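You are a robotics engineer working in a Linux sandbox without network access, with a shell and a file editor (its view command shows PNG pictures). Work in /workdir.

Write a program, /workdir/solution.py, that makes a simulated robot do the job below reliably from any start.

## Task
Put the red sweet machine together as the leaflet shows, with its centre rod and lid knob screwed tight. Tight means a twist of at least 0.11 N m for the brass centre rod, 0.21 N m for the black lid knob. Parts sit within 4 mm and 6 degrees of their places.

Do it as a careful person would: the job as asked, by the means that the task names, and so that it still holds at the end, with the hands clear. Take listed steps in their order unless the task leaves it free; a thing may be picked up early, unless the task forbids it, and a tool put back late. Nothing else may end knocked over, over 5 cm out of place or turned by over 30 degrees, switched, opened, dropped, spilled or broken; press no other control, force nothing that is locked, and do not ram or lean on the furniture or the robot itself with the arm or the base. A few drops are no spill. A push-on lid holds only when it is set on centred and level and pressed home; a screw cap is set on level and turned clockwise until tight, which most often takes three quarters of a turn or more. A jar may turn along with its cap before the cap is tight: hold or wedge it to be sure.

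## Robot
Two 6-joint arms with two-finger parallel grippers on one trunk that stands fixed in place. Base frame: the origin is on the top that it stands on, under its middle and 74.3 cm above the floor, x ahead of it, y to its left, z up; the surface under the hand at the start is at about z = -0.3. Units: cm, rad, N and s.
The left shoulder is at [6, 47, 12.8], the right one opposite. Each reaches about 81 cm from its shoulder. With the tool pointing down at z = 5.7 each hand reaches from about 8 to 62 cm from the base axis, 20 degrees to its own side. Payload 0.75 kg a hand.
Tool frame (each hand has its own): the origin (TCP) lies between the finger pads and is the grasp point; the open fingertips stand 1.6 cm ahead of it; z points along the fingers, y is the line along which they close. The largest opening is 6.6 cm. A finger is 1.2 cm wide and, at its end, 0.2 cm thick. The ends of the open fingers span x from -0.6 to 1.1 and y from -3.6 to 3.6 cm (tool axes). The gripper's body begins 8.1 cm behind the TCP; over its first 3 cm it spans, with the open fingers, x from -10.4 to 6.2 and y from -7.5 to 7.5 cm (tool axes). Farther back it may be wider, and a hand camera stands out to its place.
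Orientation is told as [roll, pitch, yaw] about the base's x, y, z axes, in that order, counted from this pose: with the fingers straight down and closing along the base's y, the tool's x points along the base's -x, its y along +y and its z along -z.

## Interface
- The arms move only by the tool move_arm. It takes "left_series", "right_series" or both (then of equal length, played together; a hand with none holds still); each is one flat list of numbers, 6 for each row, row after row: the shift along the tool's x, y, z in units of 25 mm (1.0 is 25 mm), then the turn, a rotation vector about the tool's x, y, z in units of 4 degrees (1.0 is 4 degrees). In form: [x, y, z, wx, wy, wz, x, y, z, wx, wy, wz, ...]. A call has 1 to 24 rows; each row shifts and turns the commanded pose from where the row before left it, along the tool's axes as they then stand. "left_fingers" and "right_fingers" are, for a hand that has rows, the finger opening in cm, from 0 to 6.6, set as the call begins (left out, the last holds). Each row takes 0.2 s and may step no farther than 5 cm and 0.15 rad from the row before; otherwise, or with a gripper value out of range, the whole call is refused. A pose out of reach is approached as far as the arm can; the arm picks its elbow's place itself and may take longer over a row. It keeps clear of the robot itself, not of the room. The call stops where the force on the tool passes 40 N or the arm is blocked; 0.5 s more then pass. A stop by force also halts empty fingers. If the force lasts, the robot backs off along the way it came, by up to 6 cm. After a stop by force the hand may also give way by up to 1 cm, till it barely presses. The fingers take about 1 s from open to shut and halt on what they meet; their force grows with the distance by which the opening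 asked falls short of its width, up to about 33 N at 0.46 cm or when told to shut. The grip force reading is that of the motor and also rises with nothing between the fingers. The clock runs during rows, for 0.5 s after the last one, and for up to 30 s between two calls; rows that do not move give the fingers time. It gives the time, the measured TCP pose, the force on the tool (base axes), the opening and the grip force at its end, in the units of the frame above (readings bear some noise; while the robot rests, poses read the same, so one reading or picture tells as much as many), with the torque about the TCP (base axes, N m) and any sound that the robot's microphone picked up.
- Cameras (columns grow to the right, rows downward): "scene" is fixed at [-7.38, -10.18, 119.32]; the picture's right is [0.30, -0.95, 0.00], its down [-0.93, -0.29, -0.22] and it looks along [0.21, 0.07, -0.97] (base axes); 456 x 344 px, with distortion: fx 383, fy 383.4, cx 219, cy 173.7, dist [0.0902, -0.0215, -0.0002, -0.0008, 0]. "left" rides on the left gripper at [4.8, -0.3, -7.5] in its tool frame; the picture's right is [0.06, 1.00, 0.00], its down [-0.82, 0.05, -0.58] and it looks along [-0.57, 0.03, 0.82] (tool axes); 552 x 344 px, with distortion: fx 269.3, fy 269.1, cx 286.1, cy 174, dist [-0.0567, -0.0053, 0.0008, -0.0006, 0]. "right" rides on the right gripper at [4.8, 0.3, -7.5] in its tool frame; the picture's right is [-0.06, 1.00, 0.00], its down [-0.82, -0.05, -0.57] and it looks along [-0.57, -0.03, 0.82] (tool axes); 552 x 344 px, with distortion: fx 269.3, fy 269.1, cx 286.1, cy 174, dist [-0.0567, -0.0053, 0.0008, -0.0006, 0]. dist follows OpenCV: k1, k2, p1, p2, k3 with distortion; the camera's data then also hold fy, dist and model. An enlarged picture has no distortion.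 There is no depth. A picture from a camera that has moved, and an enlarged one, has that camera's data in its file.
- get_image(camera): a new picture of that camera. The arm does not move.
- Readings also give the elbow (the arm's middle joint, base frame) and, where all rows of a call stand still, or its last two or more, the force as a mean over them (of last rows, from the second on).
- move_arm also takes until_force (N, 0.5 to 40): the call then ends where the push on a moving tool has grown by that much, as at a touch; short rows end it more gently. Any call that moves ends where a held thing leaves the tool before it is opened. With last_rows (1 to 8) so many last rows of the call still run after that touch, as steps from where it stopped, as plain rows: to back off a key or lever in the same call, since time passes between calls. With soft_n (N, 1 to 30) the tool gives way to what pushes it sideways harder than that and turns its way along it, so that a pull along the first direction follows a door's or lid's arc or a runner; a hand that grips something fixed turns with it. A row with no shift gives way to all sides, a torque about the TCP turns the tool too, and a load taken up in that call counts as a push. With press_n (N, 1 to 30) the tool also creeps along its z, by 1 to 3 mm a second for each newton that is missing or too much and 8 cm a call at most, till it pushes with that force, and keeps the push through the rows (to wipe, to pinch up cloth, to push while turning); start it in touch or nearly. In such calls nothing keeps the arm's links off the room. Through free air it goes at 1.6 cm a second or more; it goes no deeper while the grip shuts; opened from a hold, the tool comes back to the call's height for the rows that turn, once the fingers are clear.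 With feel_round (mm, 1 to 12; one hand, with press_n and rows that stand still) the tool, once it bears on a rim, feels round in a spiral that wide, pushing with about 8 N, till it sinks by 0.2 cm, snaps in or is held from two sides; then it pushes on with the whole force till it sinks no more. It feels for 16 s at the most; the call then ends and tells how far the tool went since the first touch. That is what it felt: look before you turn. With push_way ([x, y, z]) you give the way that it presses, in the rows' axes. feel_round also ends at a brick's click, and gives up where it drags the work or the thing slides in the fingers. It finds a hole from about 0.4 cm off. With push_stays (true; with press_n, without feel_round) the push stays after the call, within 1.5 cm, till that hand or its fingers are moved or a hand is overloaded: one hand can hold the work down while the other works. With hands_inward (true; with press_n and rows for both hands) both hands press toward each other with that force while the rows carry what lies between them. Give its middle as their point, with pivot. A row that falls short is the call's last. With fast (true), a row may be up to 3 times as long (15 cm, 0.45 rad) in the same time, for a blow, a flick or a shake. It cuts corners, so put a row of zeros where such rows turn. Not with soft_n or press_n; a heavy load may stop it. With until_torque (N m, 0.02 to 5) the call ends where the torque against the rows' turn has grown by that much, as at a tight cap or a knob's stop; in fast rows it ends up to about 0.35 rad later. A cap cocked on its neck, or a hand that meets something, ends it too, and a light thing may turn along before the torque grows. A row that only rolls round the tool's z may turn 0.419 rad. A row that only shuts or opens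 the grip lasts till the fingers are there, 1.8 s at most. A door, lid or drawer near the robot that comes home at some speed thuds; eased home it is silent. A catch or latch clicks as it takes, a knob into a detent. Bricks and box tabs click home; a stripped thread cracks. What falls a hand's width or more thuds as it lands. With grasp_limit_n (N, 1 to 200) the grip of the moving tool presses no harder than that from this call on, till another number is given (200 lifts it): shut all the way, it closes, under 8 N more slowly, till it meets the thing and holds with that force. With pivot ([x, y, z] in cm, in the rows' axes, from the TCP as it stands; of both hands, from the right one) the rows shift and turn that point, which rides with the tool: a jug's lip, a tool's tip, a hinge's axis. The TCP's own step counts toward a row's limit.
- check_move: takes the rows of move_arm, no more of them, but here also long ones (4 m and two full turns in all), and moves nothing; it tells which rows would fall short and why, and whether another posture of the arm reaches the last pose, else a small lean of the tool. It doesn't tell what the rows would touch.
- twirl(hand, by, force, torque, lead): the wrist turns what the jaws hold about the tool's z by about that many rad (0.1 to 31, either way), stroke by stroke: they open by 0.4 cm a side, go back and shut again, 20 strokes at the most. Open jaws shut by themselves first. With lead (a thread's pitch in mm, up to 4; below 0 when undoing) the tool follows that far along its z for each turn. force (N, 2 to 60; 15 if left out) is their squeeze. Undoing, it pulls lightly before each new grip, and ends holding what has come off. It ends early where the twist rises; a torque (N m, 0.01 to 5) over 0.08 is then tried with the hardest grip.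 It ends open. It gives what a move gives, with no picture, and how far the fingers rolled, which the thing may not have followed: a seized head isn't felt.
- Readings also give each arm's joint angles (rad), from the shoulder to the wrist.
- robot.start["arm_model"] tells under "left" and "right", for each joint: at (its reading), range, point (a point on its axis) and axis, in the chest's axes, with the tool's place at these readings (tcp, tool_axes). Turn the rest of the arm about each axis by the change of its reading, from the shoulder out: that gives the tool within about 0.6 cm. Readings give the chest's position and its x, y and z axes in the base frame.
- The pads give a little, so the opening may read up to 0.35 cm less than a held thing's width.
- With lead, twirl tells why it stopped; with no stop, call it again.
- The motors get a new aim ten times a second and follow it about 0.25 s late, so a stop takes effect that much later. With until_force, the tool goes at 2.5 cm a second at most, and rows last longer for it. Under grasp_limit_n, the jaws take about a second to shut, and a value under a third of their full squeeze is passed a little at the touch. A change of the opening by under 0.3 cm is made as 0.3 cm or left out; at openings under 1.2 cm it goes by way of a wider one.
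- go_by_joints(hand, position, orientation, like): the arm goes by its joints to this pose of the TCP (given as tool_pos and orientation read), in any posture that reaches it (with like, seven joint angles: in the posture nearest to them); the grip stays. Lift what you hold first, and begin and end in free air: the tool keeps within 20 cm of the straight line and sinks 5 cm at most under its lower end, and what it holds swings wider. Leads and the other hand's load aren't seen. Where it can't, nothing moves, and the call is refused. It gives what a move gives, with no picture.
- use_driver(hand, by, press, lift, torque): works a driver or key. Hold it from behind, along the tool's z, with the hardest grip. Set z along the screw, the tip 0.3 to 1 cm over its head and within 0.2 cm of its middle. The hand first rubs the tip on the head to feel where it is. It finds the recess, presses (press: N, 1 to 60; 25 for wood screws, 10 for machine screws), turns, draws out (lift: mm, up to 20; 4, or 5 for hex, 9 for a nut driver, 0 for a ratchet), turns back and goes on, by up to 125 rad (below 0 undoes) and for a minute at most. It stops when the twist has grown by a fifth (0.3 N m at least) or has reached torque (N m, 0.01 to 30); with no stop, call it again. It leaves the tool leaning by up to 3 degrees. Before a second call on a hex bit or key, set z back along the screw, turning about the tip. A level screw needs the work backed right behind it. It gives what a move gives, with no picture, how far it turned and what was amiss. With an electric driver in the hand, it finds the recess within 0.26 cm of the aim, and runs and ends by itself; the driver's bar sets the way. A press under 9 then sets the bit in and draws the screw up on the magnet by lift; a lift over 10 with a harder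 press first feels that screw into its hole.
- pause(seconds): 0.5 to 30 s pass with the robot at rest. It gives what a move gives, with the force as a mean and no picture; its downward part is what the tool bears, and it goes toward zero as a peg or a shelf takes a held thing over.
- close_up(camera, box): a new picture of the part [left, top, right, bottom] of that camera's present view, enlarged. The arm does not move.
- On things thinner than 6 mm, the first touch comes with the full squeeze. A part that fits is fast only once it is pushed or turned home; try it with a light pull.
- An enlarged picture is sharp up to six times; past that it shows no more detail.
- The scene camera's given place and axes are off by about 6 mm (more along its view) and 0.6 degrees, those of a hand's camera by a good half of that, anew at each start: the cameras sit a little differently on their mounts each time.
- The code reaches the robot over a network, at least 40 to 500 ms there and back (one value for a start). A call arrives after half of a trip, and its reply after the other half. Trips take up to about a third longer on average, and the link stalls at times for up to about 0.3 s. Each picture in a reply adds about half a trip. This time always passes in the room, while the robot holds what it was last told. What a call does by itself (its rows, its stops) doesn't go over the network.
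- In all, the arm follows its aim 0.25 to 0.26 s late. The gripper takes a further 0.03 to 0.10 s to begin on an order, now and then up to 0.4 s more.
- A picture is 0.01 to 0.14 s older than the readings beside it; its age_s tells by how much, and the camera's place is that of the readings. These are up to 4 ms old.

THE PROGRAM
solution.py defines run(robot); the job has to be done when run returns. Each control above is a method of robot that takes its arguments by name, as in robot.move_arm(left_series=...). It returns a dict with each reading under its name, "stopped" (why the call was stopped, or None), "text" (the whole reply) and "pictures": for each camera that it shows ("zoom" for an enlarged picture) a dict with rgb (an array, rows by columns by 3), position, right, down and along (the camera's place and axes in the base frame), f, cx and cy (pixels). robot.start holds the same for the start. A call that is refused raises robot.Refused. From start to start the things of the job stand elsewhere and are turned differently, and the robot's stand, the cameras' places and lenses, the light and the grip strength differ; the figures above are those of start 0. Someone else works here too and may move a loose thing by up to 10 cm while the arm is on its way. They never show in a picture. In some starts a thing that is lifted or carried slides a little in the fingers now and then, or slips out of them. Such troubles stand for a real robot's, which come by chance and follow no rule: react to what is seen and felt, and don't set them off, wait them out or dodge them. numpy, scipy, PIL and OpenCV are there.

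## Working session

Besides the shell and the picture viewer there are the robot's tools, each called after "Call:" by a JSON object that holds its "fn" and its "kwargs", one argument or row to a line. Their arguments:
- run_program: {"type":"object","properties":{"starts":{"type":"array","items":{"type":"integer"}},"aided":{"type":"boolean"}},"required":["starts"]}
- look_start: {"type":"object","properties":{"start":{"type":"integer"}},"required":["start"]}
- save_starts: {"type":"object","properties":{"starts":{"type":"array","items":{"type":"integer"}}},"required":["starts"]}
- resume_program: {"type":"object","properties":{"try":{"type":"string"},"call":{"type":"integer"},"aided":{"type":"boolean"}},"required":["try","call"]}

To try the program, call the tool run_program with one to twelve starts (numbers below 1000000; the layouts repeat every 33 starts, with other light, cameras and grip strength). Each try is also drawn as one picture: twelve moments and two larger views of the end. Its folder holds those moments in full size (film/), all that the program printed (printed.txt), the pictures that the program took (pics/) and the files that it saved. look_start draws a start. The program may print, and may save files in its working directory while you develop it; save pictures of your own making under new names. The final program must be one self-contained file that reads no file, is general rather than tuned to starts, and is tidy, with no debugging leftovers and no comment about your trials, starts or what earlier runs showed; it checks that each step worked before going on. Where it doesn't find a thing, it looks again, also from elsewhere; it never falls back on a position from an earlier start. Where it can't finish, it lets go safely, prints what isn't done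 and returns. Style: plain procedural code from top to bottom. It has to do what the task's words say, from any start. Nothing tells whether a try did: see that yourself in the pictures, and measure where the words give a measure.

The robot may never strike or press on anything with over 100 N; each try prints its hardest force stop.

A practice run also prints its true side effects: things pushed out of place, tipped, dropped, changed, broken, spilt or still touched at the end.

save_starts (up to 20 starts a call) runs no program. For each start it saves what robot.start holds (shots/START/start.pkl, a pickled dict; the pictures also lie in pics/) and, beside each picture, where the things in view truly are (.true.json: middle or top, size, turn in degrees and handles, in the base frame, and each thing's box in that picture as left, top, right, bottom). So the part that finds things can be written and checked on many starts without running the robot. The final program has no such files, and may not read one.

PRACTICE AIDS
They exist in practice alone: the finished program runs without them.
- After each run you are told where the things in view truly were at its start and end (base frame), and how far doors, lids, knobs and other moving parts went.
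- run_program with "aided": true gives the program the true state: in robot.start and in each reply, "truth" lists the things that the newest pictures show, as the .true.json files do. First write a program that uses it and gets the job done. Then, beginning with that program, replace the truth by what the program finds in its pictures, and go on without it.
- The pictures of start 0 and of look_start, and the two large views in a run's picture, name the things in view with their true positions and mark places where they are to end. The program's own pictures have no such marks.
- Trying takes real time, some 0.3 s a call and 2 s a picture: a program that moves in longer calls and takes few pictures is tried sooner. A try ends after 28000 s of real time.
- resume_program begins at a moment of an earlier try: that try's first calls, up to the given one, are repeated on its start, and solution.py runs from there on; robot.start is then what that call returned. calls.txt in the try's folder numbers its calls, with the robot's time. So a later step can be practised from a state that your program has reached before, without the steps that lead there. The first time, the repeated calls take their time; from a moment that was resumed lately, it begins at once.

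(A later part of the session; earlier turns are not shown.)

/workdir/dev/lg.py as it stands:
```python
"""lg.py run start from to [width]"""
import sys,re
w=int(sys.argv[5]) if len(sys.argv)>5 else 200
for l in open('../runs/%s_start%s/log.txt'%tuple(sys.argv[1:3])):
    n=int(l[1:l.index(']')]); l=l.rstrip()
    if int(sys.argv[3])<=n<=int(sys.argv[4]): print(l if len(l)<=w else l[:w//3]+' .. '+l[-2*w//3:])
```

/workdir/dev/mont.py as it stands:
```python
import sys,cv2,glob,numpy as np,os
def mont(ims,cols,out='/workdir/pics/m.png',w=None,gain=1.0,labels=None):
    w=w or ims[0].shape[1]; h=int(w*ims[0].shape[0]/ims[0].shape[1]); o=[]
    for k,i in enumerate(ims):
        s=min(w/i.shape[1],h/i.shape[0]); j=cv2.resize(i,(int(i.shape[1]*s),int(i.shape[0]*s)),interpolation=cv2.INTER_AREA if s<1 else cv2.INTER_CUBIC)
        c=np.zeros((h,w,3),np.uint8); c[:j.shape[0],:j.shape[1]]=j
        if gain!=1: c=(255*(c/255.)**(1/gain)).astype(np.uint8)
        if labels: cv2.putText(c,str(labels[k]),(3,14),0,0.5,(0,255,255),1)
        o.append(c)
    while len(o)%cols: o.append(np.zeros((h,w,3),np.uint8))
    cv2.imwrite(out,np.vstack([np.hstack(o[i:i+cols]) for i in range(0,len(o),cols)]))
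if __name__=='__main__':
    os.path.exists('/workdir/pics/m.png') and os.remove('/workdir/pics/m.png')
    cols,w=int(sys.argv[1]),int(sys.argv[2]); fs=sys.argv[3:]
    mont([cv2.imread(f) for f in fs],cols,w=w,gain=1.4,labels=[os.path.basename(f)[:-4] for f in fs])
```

View /workdir/pics/m.png

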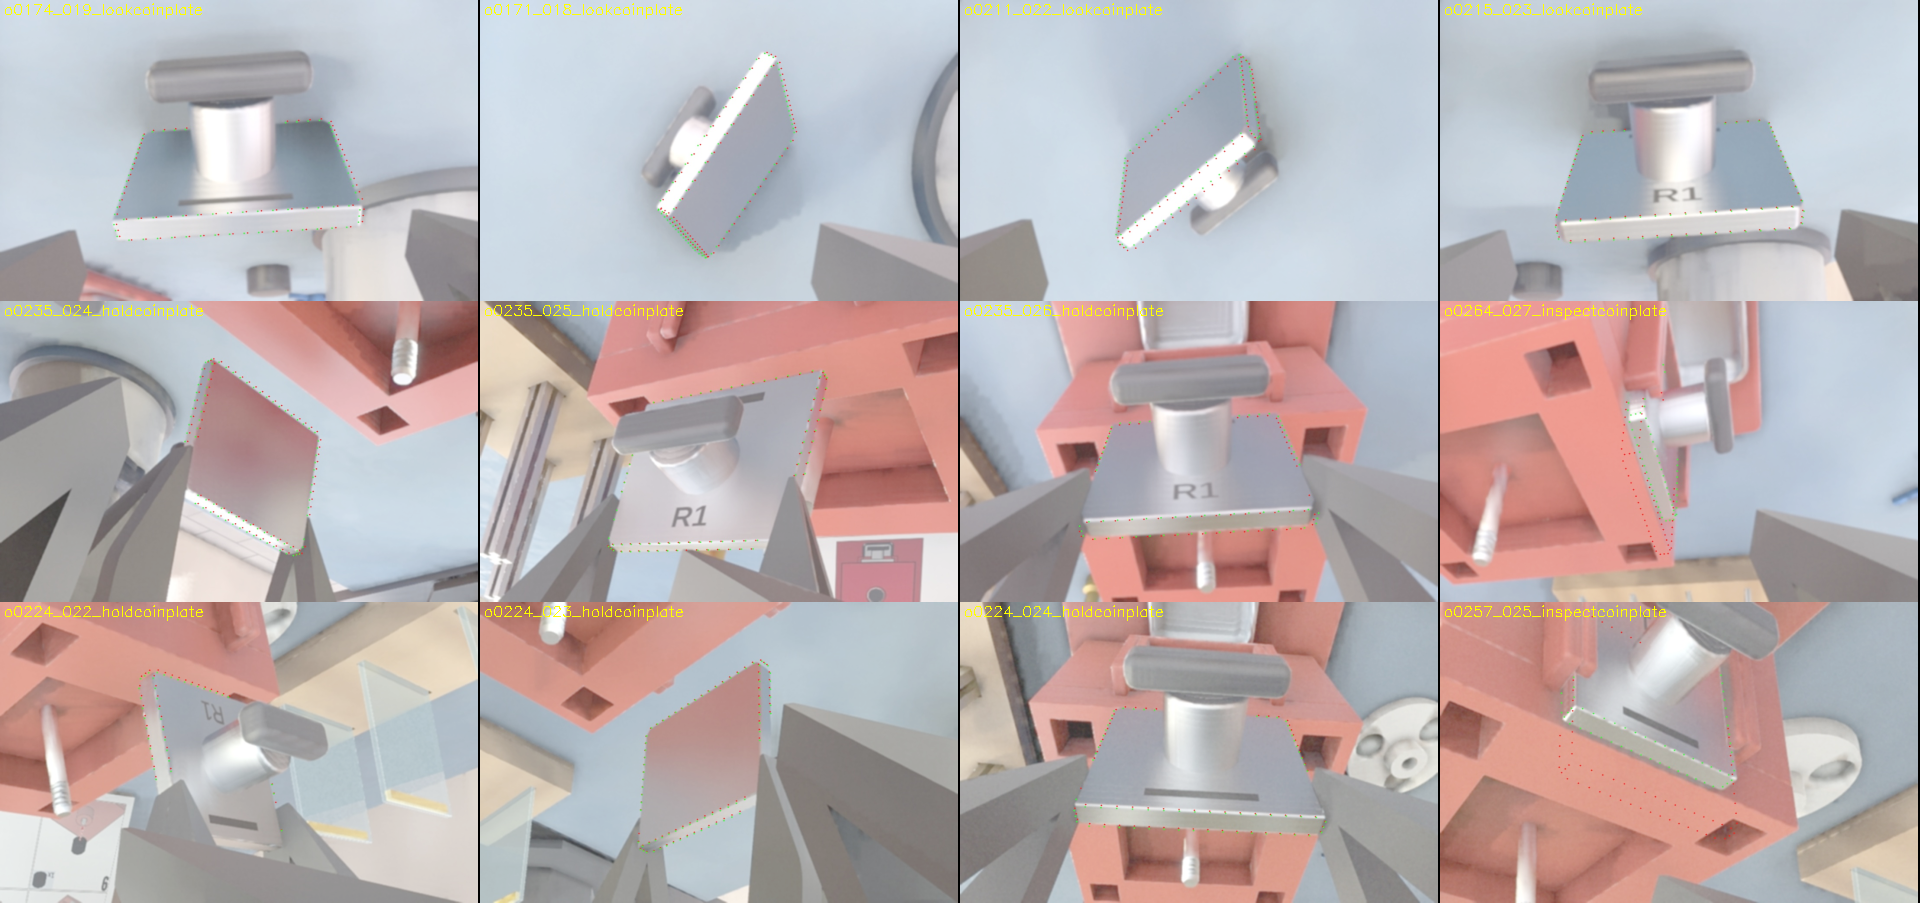

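```bash
cd /workdir/dev; python3 lg.py 039 104 1095 1111 200; tail -2 ../runs/039_start104/motion.txt; ls ../runs/039_start104/d1*; python3 lg.py 039 102 765 1345 170 | grep -vE "settled|low|width" | head -50;  python3 lg.py 039 103 770 1051 170 | grep -vE "settled|low|width" | head -60
```

```text
[1095] PICK pane 2 left tilt -25 [-2.  0.  7.]
[1097] look pane 2 pa:0.86/96 pa:0.84/94 pa:0.61/69 pa:0.84/94 pa:0.82/92 pa:0.82/92 pa:0.83/93 (0.03 -0.08 0.02|-1.0 0.0 -0.3) TRUE [  2.89 -29.49   6.05] yaw 97 tilt 2  err [-0.32  0.04  0.04]
[1100] look pane 2 pa:0.77/115 pa:0.82/32 pa:0.42/17 pa:0.79/31 pa:0.50/25 pa:0.50/25 pa:0.69/29 (0.01 0.05 -0.03|-0.2 0.1 0.5) TRUE [  2.89 -29.49   6.05] yaw 97 tilt 2  err [-0.27  0.04 -0.  ]
[1107]   settled (0.02 0.03 0.11|-0.1 0.4 -0.0) from 0.10
[1108]   width 0.19
[1111] DROPPED pane 2 [10.51 27.17  4.56]
[1111] PRINT Trying again: drop pane 2
1111 0 0 0 -1.3723 -0.0893 2.0705 0.0381 1.6023 -0.0695 -1.3741 -0.0678 2.0812 0.035 1.6014 -0.063 -1.3726 -0.0655 2.0824 0.0345 1.5987 -0.063 1.0 -1.0 -1.0 1.0 1.0 -1.0 -0.1 2.0 0.0 -0.08 0.06 0.01
1112 0 0 0 -1.3732 -0.0879 2.0697 0.0365 1.6054 -0.0684 -1.3741 -0.0706 2.0824 0.0369 1.6008 -0.063 -1.3741 -0.0678 2.0812 0.035 1.6014 -0.063 1.0 -1.0 -1.0 1.0 1.0 -1.0 -0.6 -2.3 -5.1 -0.11 0.08 0.04
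../runs/039_start104/d1003_insp.pkl
../runs/039_start104/d1005_rest.pkl
../runs/039_start104/d1008_rest.pkl
../runs/039_start104/d1017_held.pkl
../runs/039_start104/d1022_held.pkl
../runs/039_start104/d1046_held.pkl
../runs/039_start104/d1094_insp.pkl
../runs/039_start104/d1097_rest.pkl
../runs/039_start104/d1100_rest.pkl
[767] inspect post 2 bo:0.97/149 bo:0.92/105 po:0.75/249 (-0.09 -0.03 -0.02|-0.2 -0.8 -0.1) TRUE [-5.14  5.35 15.05] yaw 179 tilt 0  err [-0.05 -0.18  0.07]
[767]   off goal (-0.01 -0.03 0.02|-0.1 0.2 -0.2)
[767] CHECKPOINT post t=0 real=2454
[767] PICK post 4 right tilt 0 [0.  0.  9.5]
[769] look post 4 po:0.78/135 po:0.78/134 po:0.78/134 po .. /52 po:0.80/138 (-0.23 -0.10 -0.15|-0.5 0.7 -0.1) TRUE [24.46  7.13  6.95] yaw 17 tilt 11  err [ 0.06  0.41 -0.11]
[773] look post 4 po:0.79/194 po:0.82/58 po:0.83/59 po:0 .. :0.82/59 po:0.81/58 (0.07 0.06 0.12|-0.2 0.1 0.1) TRUE [24.46  7.13  6.95] yaw 17 tilt 11  err [ 0.02  0.31 -0.01]
[779] DROPPED post 4 [ 29.43 -39.67   4.1 ]
[779] PRINT Trying again: drop post 4
[800] SURVEY [ 28. -40.   0.] 3
[800] guess post rack 0.31@0.2
[804]   confirm post rack True po:0.91/88 po:0.91/88 po:0.54/52 po:0.83/100 po:0.57/69 po:0.83/100 po:0.84/101 po:0.54/65 po:0.62/75 off 0.33
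[804] guess post 3 0.10@0.3
[809]   confirm post 3 False po:0.17/22 po:0.12/16 po:0.12/15 po:0.17/31 po:0.18/33 po:0.24/43 po:0.21/37 po:0.18/32 po:0.17/30 off 0.40
[809] guess post 3 0.08@0.9
[813]   confirm post 3 False po:0.11/20 po:0.18/31 po:0.08/14 po:0.10/17 po:0.10/17 po:0.08/14 po:0.10/17 po:0.12/21 po:0.12/21 off 1.12
[813] guess post 3 0.08@0.1
[817]   confirm post 3 False po:0.18/32 po:0.17/30 po:0.27/47 po:0.16/28 po:0.11/19 po:0.15/27 po:0.11/19 po:0.12/22 po:0.10/17 off 0.32
[817] guess post 3 0.07@0.1
[821]   confirm post 3 False po:0.10/18 po:0.10/18 po:0.14/25 po:0.19/34 po:0.19/33 po:0.16/28 po:0.20/35 po:0.22/39 po:0.19/34 off 0.42
[821] guess post 3 0.24@0.2
[827]   confirm post 3 True po:0.68/125 po:0.54/91 po:0.60/101 po:0.76/127 po:0.54/90 po:0.73/123 po:0.74/124 po:0.74/124 po:0.75/126 off 0.20
[827] guess post 4 0.03@0.4
[831]   confirm post 4 False po:0.17/34 po:0.21/42 po:0.19/37 po:0.16/22 po:0.18/24 po:0.19/26 po:0.18/24 po:0.19/33 po:0.23/32 off 1.26
[831] guess post 4 0.08@0.9
[835]   confirm post 4 False po:0.06/6 po:0.09/11 po:0.08/9 po:0.13/16 po:0.09/12 po:0.12/15 po:0.06/8 po:0.10/12 po:0.07/9 off 0.76
[835] guess post 4 0.08@0.1
[839]   confirm post 4 False po:0.21/37 po:0.21/37 po:0.16/28 po:0.19/34 po:0.16/29 po:0.20/35 po:0.19/33 po:0.19/34 po:0.20/36 off 0.55
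[839] guess post 4 0.07@0.1
[843]   confirm post 4 False po:0.11/19 po:0.05/9 po:0.08/14 po:0.24/37 po:0.26/41 po:0.22/35 po:0.31/47 po:0.23/34 po:0.23/34 off 0.55
[843] guess post 4 0.22@0.4
[848]   confirm post 4 False po:0.44/78 po:0.44/79 po:0.46/82 po:0.41/79 po:0.40/78 po:0.40/81 po:0.37/75 po:0.40/76 po:0.38/70 off 0.31
[848] guess post 4 0.18@1.4
[853]   confirm post 4 False po:0.28/50 po:0.30/53 po:0.35/63 po:0.43/61 po:0.45/65 po:0.41/59 po:0.45/64 po:0.43/60 po:0.43/61 off 1.72
[853] guess post 4 0.15@8.1
[858]   confirm post 4 False po:0.28/52 po:0.24/45 po:0.33/59 po:0.24/29 po:0.26/31 po:0.25/30 po:0.22/27 po:0.27/31 po:0.28/32 off 9.05
[858] guess post 4 0.14@5.4
[863]   confirm post 4 False po:0.19/32 po:0.19/30 po:0.20/38 po:0.13/18 po:0.16/22 po:0.10/15 po:0.14/20 po:0.14/19 po:0.13/16 off 4.26
[863] guess post 4 0.12@12.5
[868]   confirm post 4 False po:0.29/46 po:0.36/54 po:0.36/54 po:0.09/10 po:0.12/15 po:0.08/10 po:0.08/9 po:0.08/9 po:0.07/9 off 12.71
[908] SURVEY [26 -4  0] 7
[908] guess post rack 0.24@0.2
[912]   confirm post rack True po:0.91/86 po:0.91/86 po:0.91/86 po:0.94/79 po:0.74/62 po:0.67/56 po:0.94/79 po:0.94/79 po:0.94/79 off 0.19
[912] guess post 3 0.18@0.2
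[916]   confirm post 3 False po:0.55/109 po:0.53/105 po:0.46/91 po:0.40/65 po:0.43/70 po:0.36/58 po:0.40/64 po:0.43/69 po:0.51/82 off 0.33
[916] guess post 3 0.07@1.2
[920]   confirm post 3 False po:0.10/16 po:0.08/13 po:0.08/13 po:0.30/52 po:0.27/47 po:0.25/44 po:0.26/45 po:0.30/53 po:0.27/38 off 1.25
[920] guess post 3 0.07@0.2
[924]   confirm post 3 False po:0.23/40 po:0.20/36 po:0.22/39 po:0.07/13 po:0.06/11 po:0.11/20 po:0.13/23 po:0.06/10 po:0.07/13 off 0.89
[924] guess post 3 0.07@2.6
[929]   confirm post 3 False po:0.20/36 po:0.18/32 po:0.22/39 po:0.28/46 po:0.28/47 po:0.18/29 po:0.18/29 po:0.32/52 po:0.23/38 off 1.85
[771] inspect post 2 bo:0.90/150 bo:0.90/164 po:0.84/216 (0.37 0.07 0.04|0.1 -0.6 0.5) TRUE [-5.3   5.25 15.15] yaw 0 tilt 0  err [ 0.07 -0.01  0.  ]
[771]   off goal (0.06 -0.06 0.05|-0.2 -0.2 0.2)
[771] CHECKPOINT post t=0 real=2229
[772] PICK post 3 right tilt 35 [ 0.   0.  11.3]
[774] look post 3 po:0.75/106 po:0.74/104 po:0.74/105 po .. 3/30 po:0.74/105 (0.07 -0.02 -0.03|-0.1 -0.8 -0.5) TRUE [25.49 12.21  7.05] yaw 20 tilt 0  err [ 0.17 -0.12 -0.08]
[777] look post 3 po:0.71/178 po:0.90/98 po:0.88/96 po:0 .. o:0.89/97 po:0.86/94 (0.01 -0.00 0.08|0.2 0.1 0.1) TRUE [25.49 12.21  7.05] yaw 20 tilt 0  err [ 0.16 -0.12  0.01]
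[784] DROPPED post 3 [ 40.98 -20.48   4.13]
[784] PRINT Trying again: drop post 3
[804] SURVEY [ 41. -20.   0.] 3
[804] guess post rack 0.30@0.1
[809]   confirm post rack True po:0.70/69 po:0.53/53 po:0.82/80 po:0.84/94 po:0.59/69 po:0.58/68 po:0.72/81 po:0.83/93 po:0.54/62 off 0.35
[809] guess post 3 0.07@0.3
[813]   confirm post 3 False po:0.05/10 po:0.10/20 po:0.08/17 po:0.19/38 po:0.24/48 po:0.21/43 po:0.20/41 po:0.19/38 po:0.21/43 off 1.33
[813] guess post 3 0.16@0.2
[818]   confirm post 3 False po:0.32/42 po:0.27/30 po:0.26/35 po:0.24/42 po:0.26/46 po:0.23/40 po:0.26/45 po:0.26/45 po:0.27/48 off 0.23
[818] guess post 3 0.08@0.1
[824]   confirm post 3 False po:0.36/64 po:0.32/57 po:0.51/90 po:0.07/13 po:0.07/13 po:0.09/16 po:0.09/15 po:0.11/20 po:0.09/15 off 0.22
[824] guess post 3 0.06@0.1
[829]   confirm post 3 False po:0.28/49 po:0.24/31 po:0.21/27 po:0.16/28 po:0.11/20 po:0.14/25 po:0.13/23 po:0.14/24 po:0.15/26 off 0.77
[829] guess post 3 0.22@0.2
[833]   confirm post 3 True po:0.72/145 po:0.71/142 po:0.70/141 po:0.87/175 po:0.88/176 po:0.87/175 po:0.88/176 po:0.87/175 po:0.88/176 off 0.15
[833] guess post 4 0.14@0.1
[837]   confirm post 4 False po:0.27/48 po:0.31/54 po:0.28/47 po:0.45/58 po:0.45/57 po:0.44/56 po:0.45/57 po:0.48/61 po:0.39/50 off 0.18
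[837] guess post 4 0.14@0.2
[841]   confirm post 4 False po:0.26/46 po:0.24/42 po:0.22/39 po:0.25/34 po:0.17/23 po:0.23/32 po:0.19/26 po:0.16/21 po:0.20/27 off 0.62
[841] guess post 4 0.06@0.1
[846]   confirm post 4 False po:0.05/8 po:0.06/10 po:0.06/11 po:0.17/22 po:0.18/32 po:0.21/30 po:0.21/27 po:0.19/24 po:0.18/26 off 0.86
[846] guess post 4 0.06@1.1
[851]   confirm post 4 False po:0.09/16 po:0.06/11 po:0.06/11 po:0.20/36 po:0.19/33 po:0.16/29 po:0.16/29 po:0.17/30 po:0.21/37 off 1.07
[851] guess post 4 0.19@0.1
[855]   confirm post 4 True po:0.74/131 po:0.73/129 po:0.40/71 po:0.72/124 po:0.73/125 po:0.75/129 po:0.39/68 po:0.69/119 po:0.73/126 off 0.12
[855] PICK post 4 right tilt 35 [ 0.   0.  11.3]
[857] look post 4 po:0.85/44 po:0.85/44 po:0.40/21 po:0. .. :0.46/24 po:0.25/13 (0.06 0.13 0.05|0.0 -0.5 0.4) TRUE [17.87  9.37  7.05] yaw 20 tilt 11  err [ 0.13 -0.13  0.07]
[861] look post 4 po:0.73/90 po:0.79/55 po:0.74/52 po:0. .. 75/53 po:0.77/54 (-0.20 -0.06 -0.02|0.0 1.8 -0.2) TRUE [17.87  9.37  7.05] yaw 20 tilt 11  err [ 0.3  -0.01  0.09]
[880] hold post 4 bo:0.87/126 bo:0.85/135 bo:0.00/0 po:0 .. :0.65/170 po:0.84/217 (0.52 -0.07 -0.02|0.3 -4.7 -0.3) TRUE [-5.67 -5.2  18.35] yaw 1 tilt 4  err [0.   0.08 0.05]
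[918] inspect post 4 bo:0.94/134 bo:0.91/128 po:0.82/276 (0.18 -0.03 -0.05|0.2 1.1 -0.9) TRUE [-5.16 -5.27 15.15] yaw 1 tilt 0  err [-0.04  0.04 -0.01]
[918]   off goal (0.01 0.01 0.04|-0.1 -0.1 -0.6)
[918] CHECKPOINT post t=0 real=2697
[918] PICK post 3 right tilt 8 [0.  0.  9.5]
[920] look post 3 po:0.28/54 po:0.28/53 po:0.26/50 po:0. ..  po:0.23/43 po:0.29/55 (0.00 0.00 0.00|0.0 0.0 0.0) TRUE [21.87  6.65  2.85] yaw -49 tilt 90  err [0.65 4.53 4.16]
[920] PRINT Trying again: the post 3 isn't where it was
[935] SURVEY [ 40. -17.   0.] 3
[935] guess post rack 0.28@0.1
[940]   confirm post rack True po:0.81/76 po:0.83/78 po:0.53/49 po:0.74/89 po:0.68/82 po:0.53/63 po:0.93/111 po:0.93/111 po:0.75/90 off 0.12
[940] guess post 3 0.07@0.1
[945]   confirm post 3 False po:0.16/27 po:0.13/21 po:0.11/15 po:0.23/38 po:0.28/46 po:0.22/36 po:0.20/34 po:0.28/46 po:0.22/36 off 0.73
[945] guess post 3 0.10@0.2
[950]   confirm post 3 False po:0.08/14 po:0.08/14 po:0.10/17 po:0.12/18 po:0.18/27 po:0.17/23 po:0.19/27 po:0.12/18 po:0.17/28 off 0.81
[950] guess post 3 0.09@1.1
[955]   confirm post 3 False po:0.22/39 po:0.23/40 po:0.22/39 po:0.51/90 po:0.50/88 po:0.51/90 po:0.53/93 po:0.50/88 po:0.48/85 off 0.47
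[955] guess post 3 0.05@1.0
[959]   confirm post 3 False po:0.11/19 po:0.05/9 po:0.08/14 po:0.19/34 po:0.15/26 po:0.18/31 po:0.19/33 po:0.22/39 po:0.20/36 off 0.40
[959] guess post 3 0.21@0.1
[964]   confirm post 3 False po:0.23/34 po:0.26/37 po:0.33/48 po:0.67/120 po:0.67/122 po:0.68/122 po:0.69/122 po:0.68/122 po:0.63/117 off 0.28
[964] guess post 3 0.15@3.5
[968]   confirm post 3 False po:0.19/35 po:0.17/31 po:0.17/33 po:0.27/40 po:0.34/51 po:0.27/40 po:0.27/40 po:0.27/40 po:0.29/44 off 2.64
[968] guess post 3 0.16@3.7
[972]   confirm post 3 False po:0.43/49 po:0.32/37 po:0.37/47 po:0.49/30 po:0.37/30 po:0.38/24 po:0.38/23 po:0.29/18 po:0.48/31 off 2.10
[972] guess post 3 0.14@3.8
[976]   confirm post 3 False po:0.36/48 po:0.26/33 po:0.28/36 po:0.32/45 po:0.26/36 po:0.25/35 po:0.29/40 po:0.29/42 po:0.28/38 off 3.57
```

```bash
cd /workdir/dev; python3 lg.py 039 103 1020 1051 170 | tail -8; python3 mont.py 4 480 ../runs/039_start102/o0848* ../runs/039_start102/o0827* ../runs/039_start103/o0964* $(ls ../runs/039_start103/o10*confpost3* | tail -2)
```

```text
[1051] PRINT Trying again: no grasp brings a post to its place
[1051] PRINT Trying again: no grasp brings a post to its place
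[1051] PRINT Trying again: no grasp brings a post to its place
[1051] PRINT Trying again: no grasp brings a post to its place
[1051] PRINT Trying again: no grasp brings a post to its place
[1051] PRINT Trying again: no grasp brings a post to its place
[1051] PRINT Trying again: no grasp brings a post to its place
[1051] PRINT Stopped because no grasp brings a post to its place. Not done: post, pane, lid, knob.
```

View /workdir/pics/m.png

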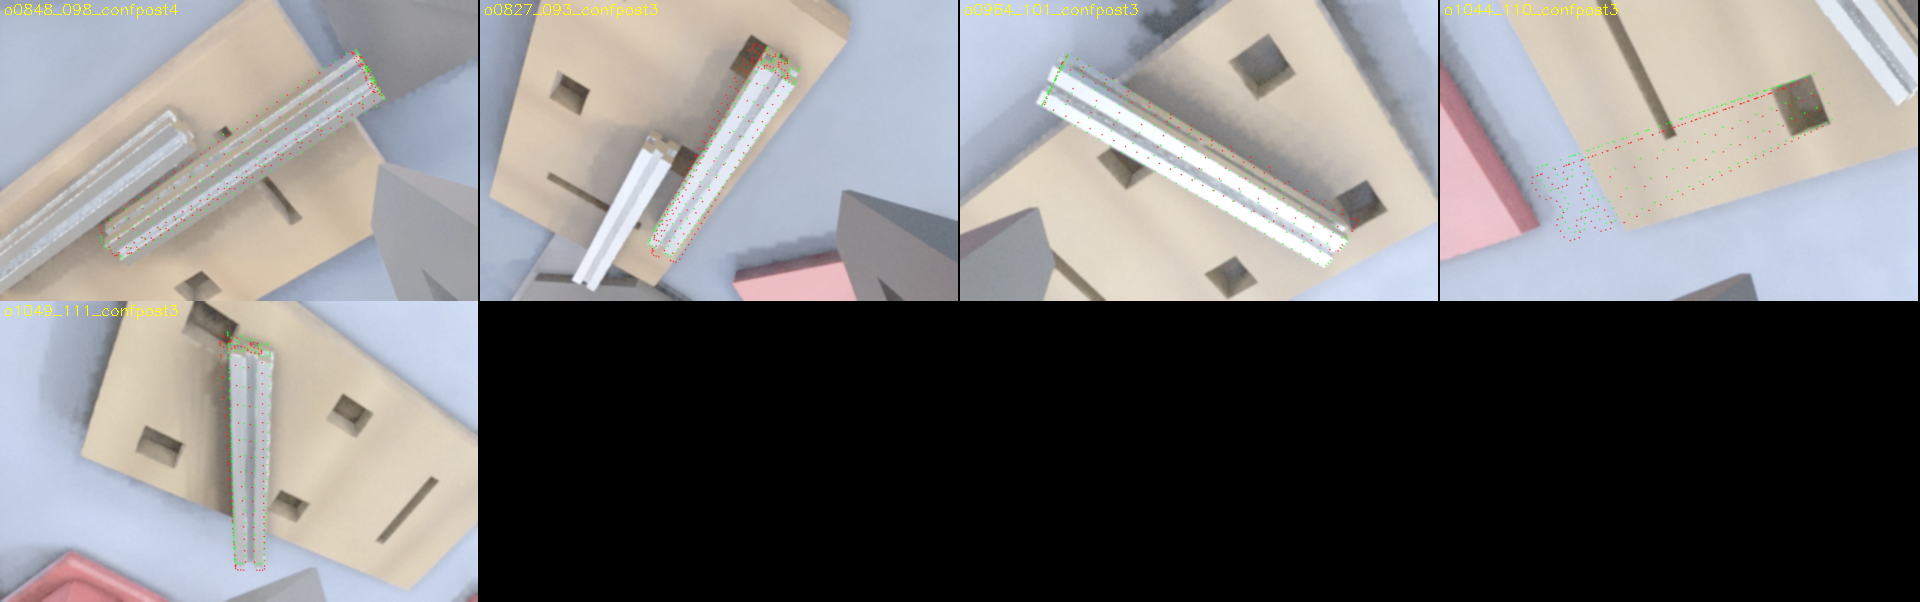

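```bash
cd /workdir; ls; ls dev; wc -l dev/s*.py
```

```text
dev
pics
runs
shots
solution.py
start0
a.py
aided.py
b.py
build.py
c1.py
cal_off.pkl
clean_1505.py
dbg.py
dr.py
ds.py
e1.py
e10.py
e11.py
e12.py
e13.py
e2.py
e3.py
e4.py
e5.py
e6.py
e7.py
e8.py
e9.py
e_lib.py
ed.py
f1.py
kin.py
lg.py
m1.py
m2.py
m3.py
m4.py
m5.py
m6.py
mem.sh
mem.txt
mock.py
mock.txt
mont.py
none.py
o1.txt
o2.txt
off.py
off7.py
old
old36
p1.py
plan_only.py
pn.py
posts.py
s1_geom.py
s2_plan.py
s3_motion.py
s4_vision.py
s5_calib.py
s6_find.py
s7_job.py
s8_screw.py
s9_main.py
sc.py
st.py
t1.py
t2.py
t3.py
t4.py
top1.pkl
top12.pkl
top15.pkl
top18.pkl
top21.pkl
top24.pkl
top3.pkl
top31.pkl
top32.pkl
top5.pkl
truth.py
v1.py
vis0.py
  323 dev/s1_geom.py
  284 dev/s2_plan.py
  207 dev/s3_motion.py
  335 dev/s4_vision.py
  134 dev/s5_calib.py
  261 dev/s6_find.py
  248 dev/s7_job.py
   92 dev/s8_screw.py
   69 dev/s9_main.py
    8 dev/sc.py
   11 dev/st.py
 1972 total
```

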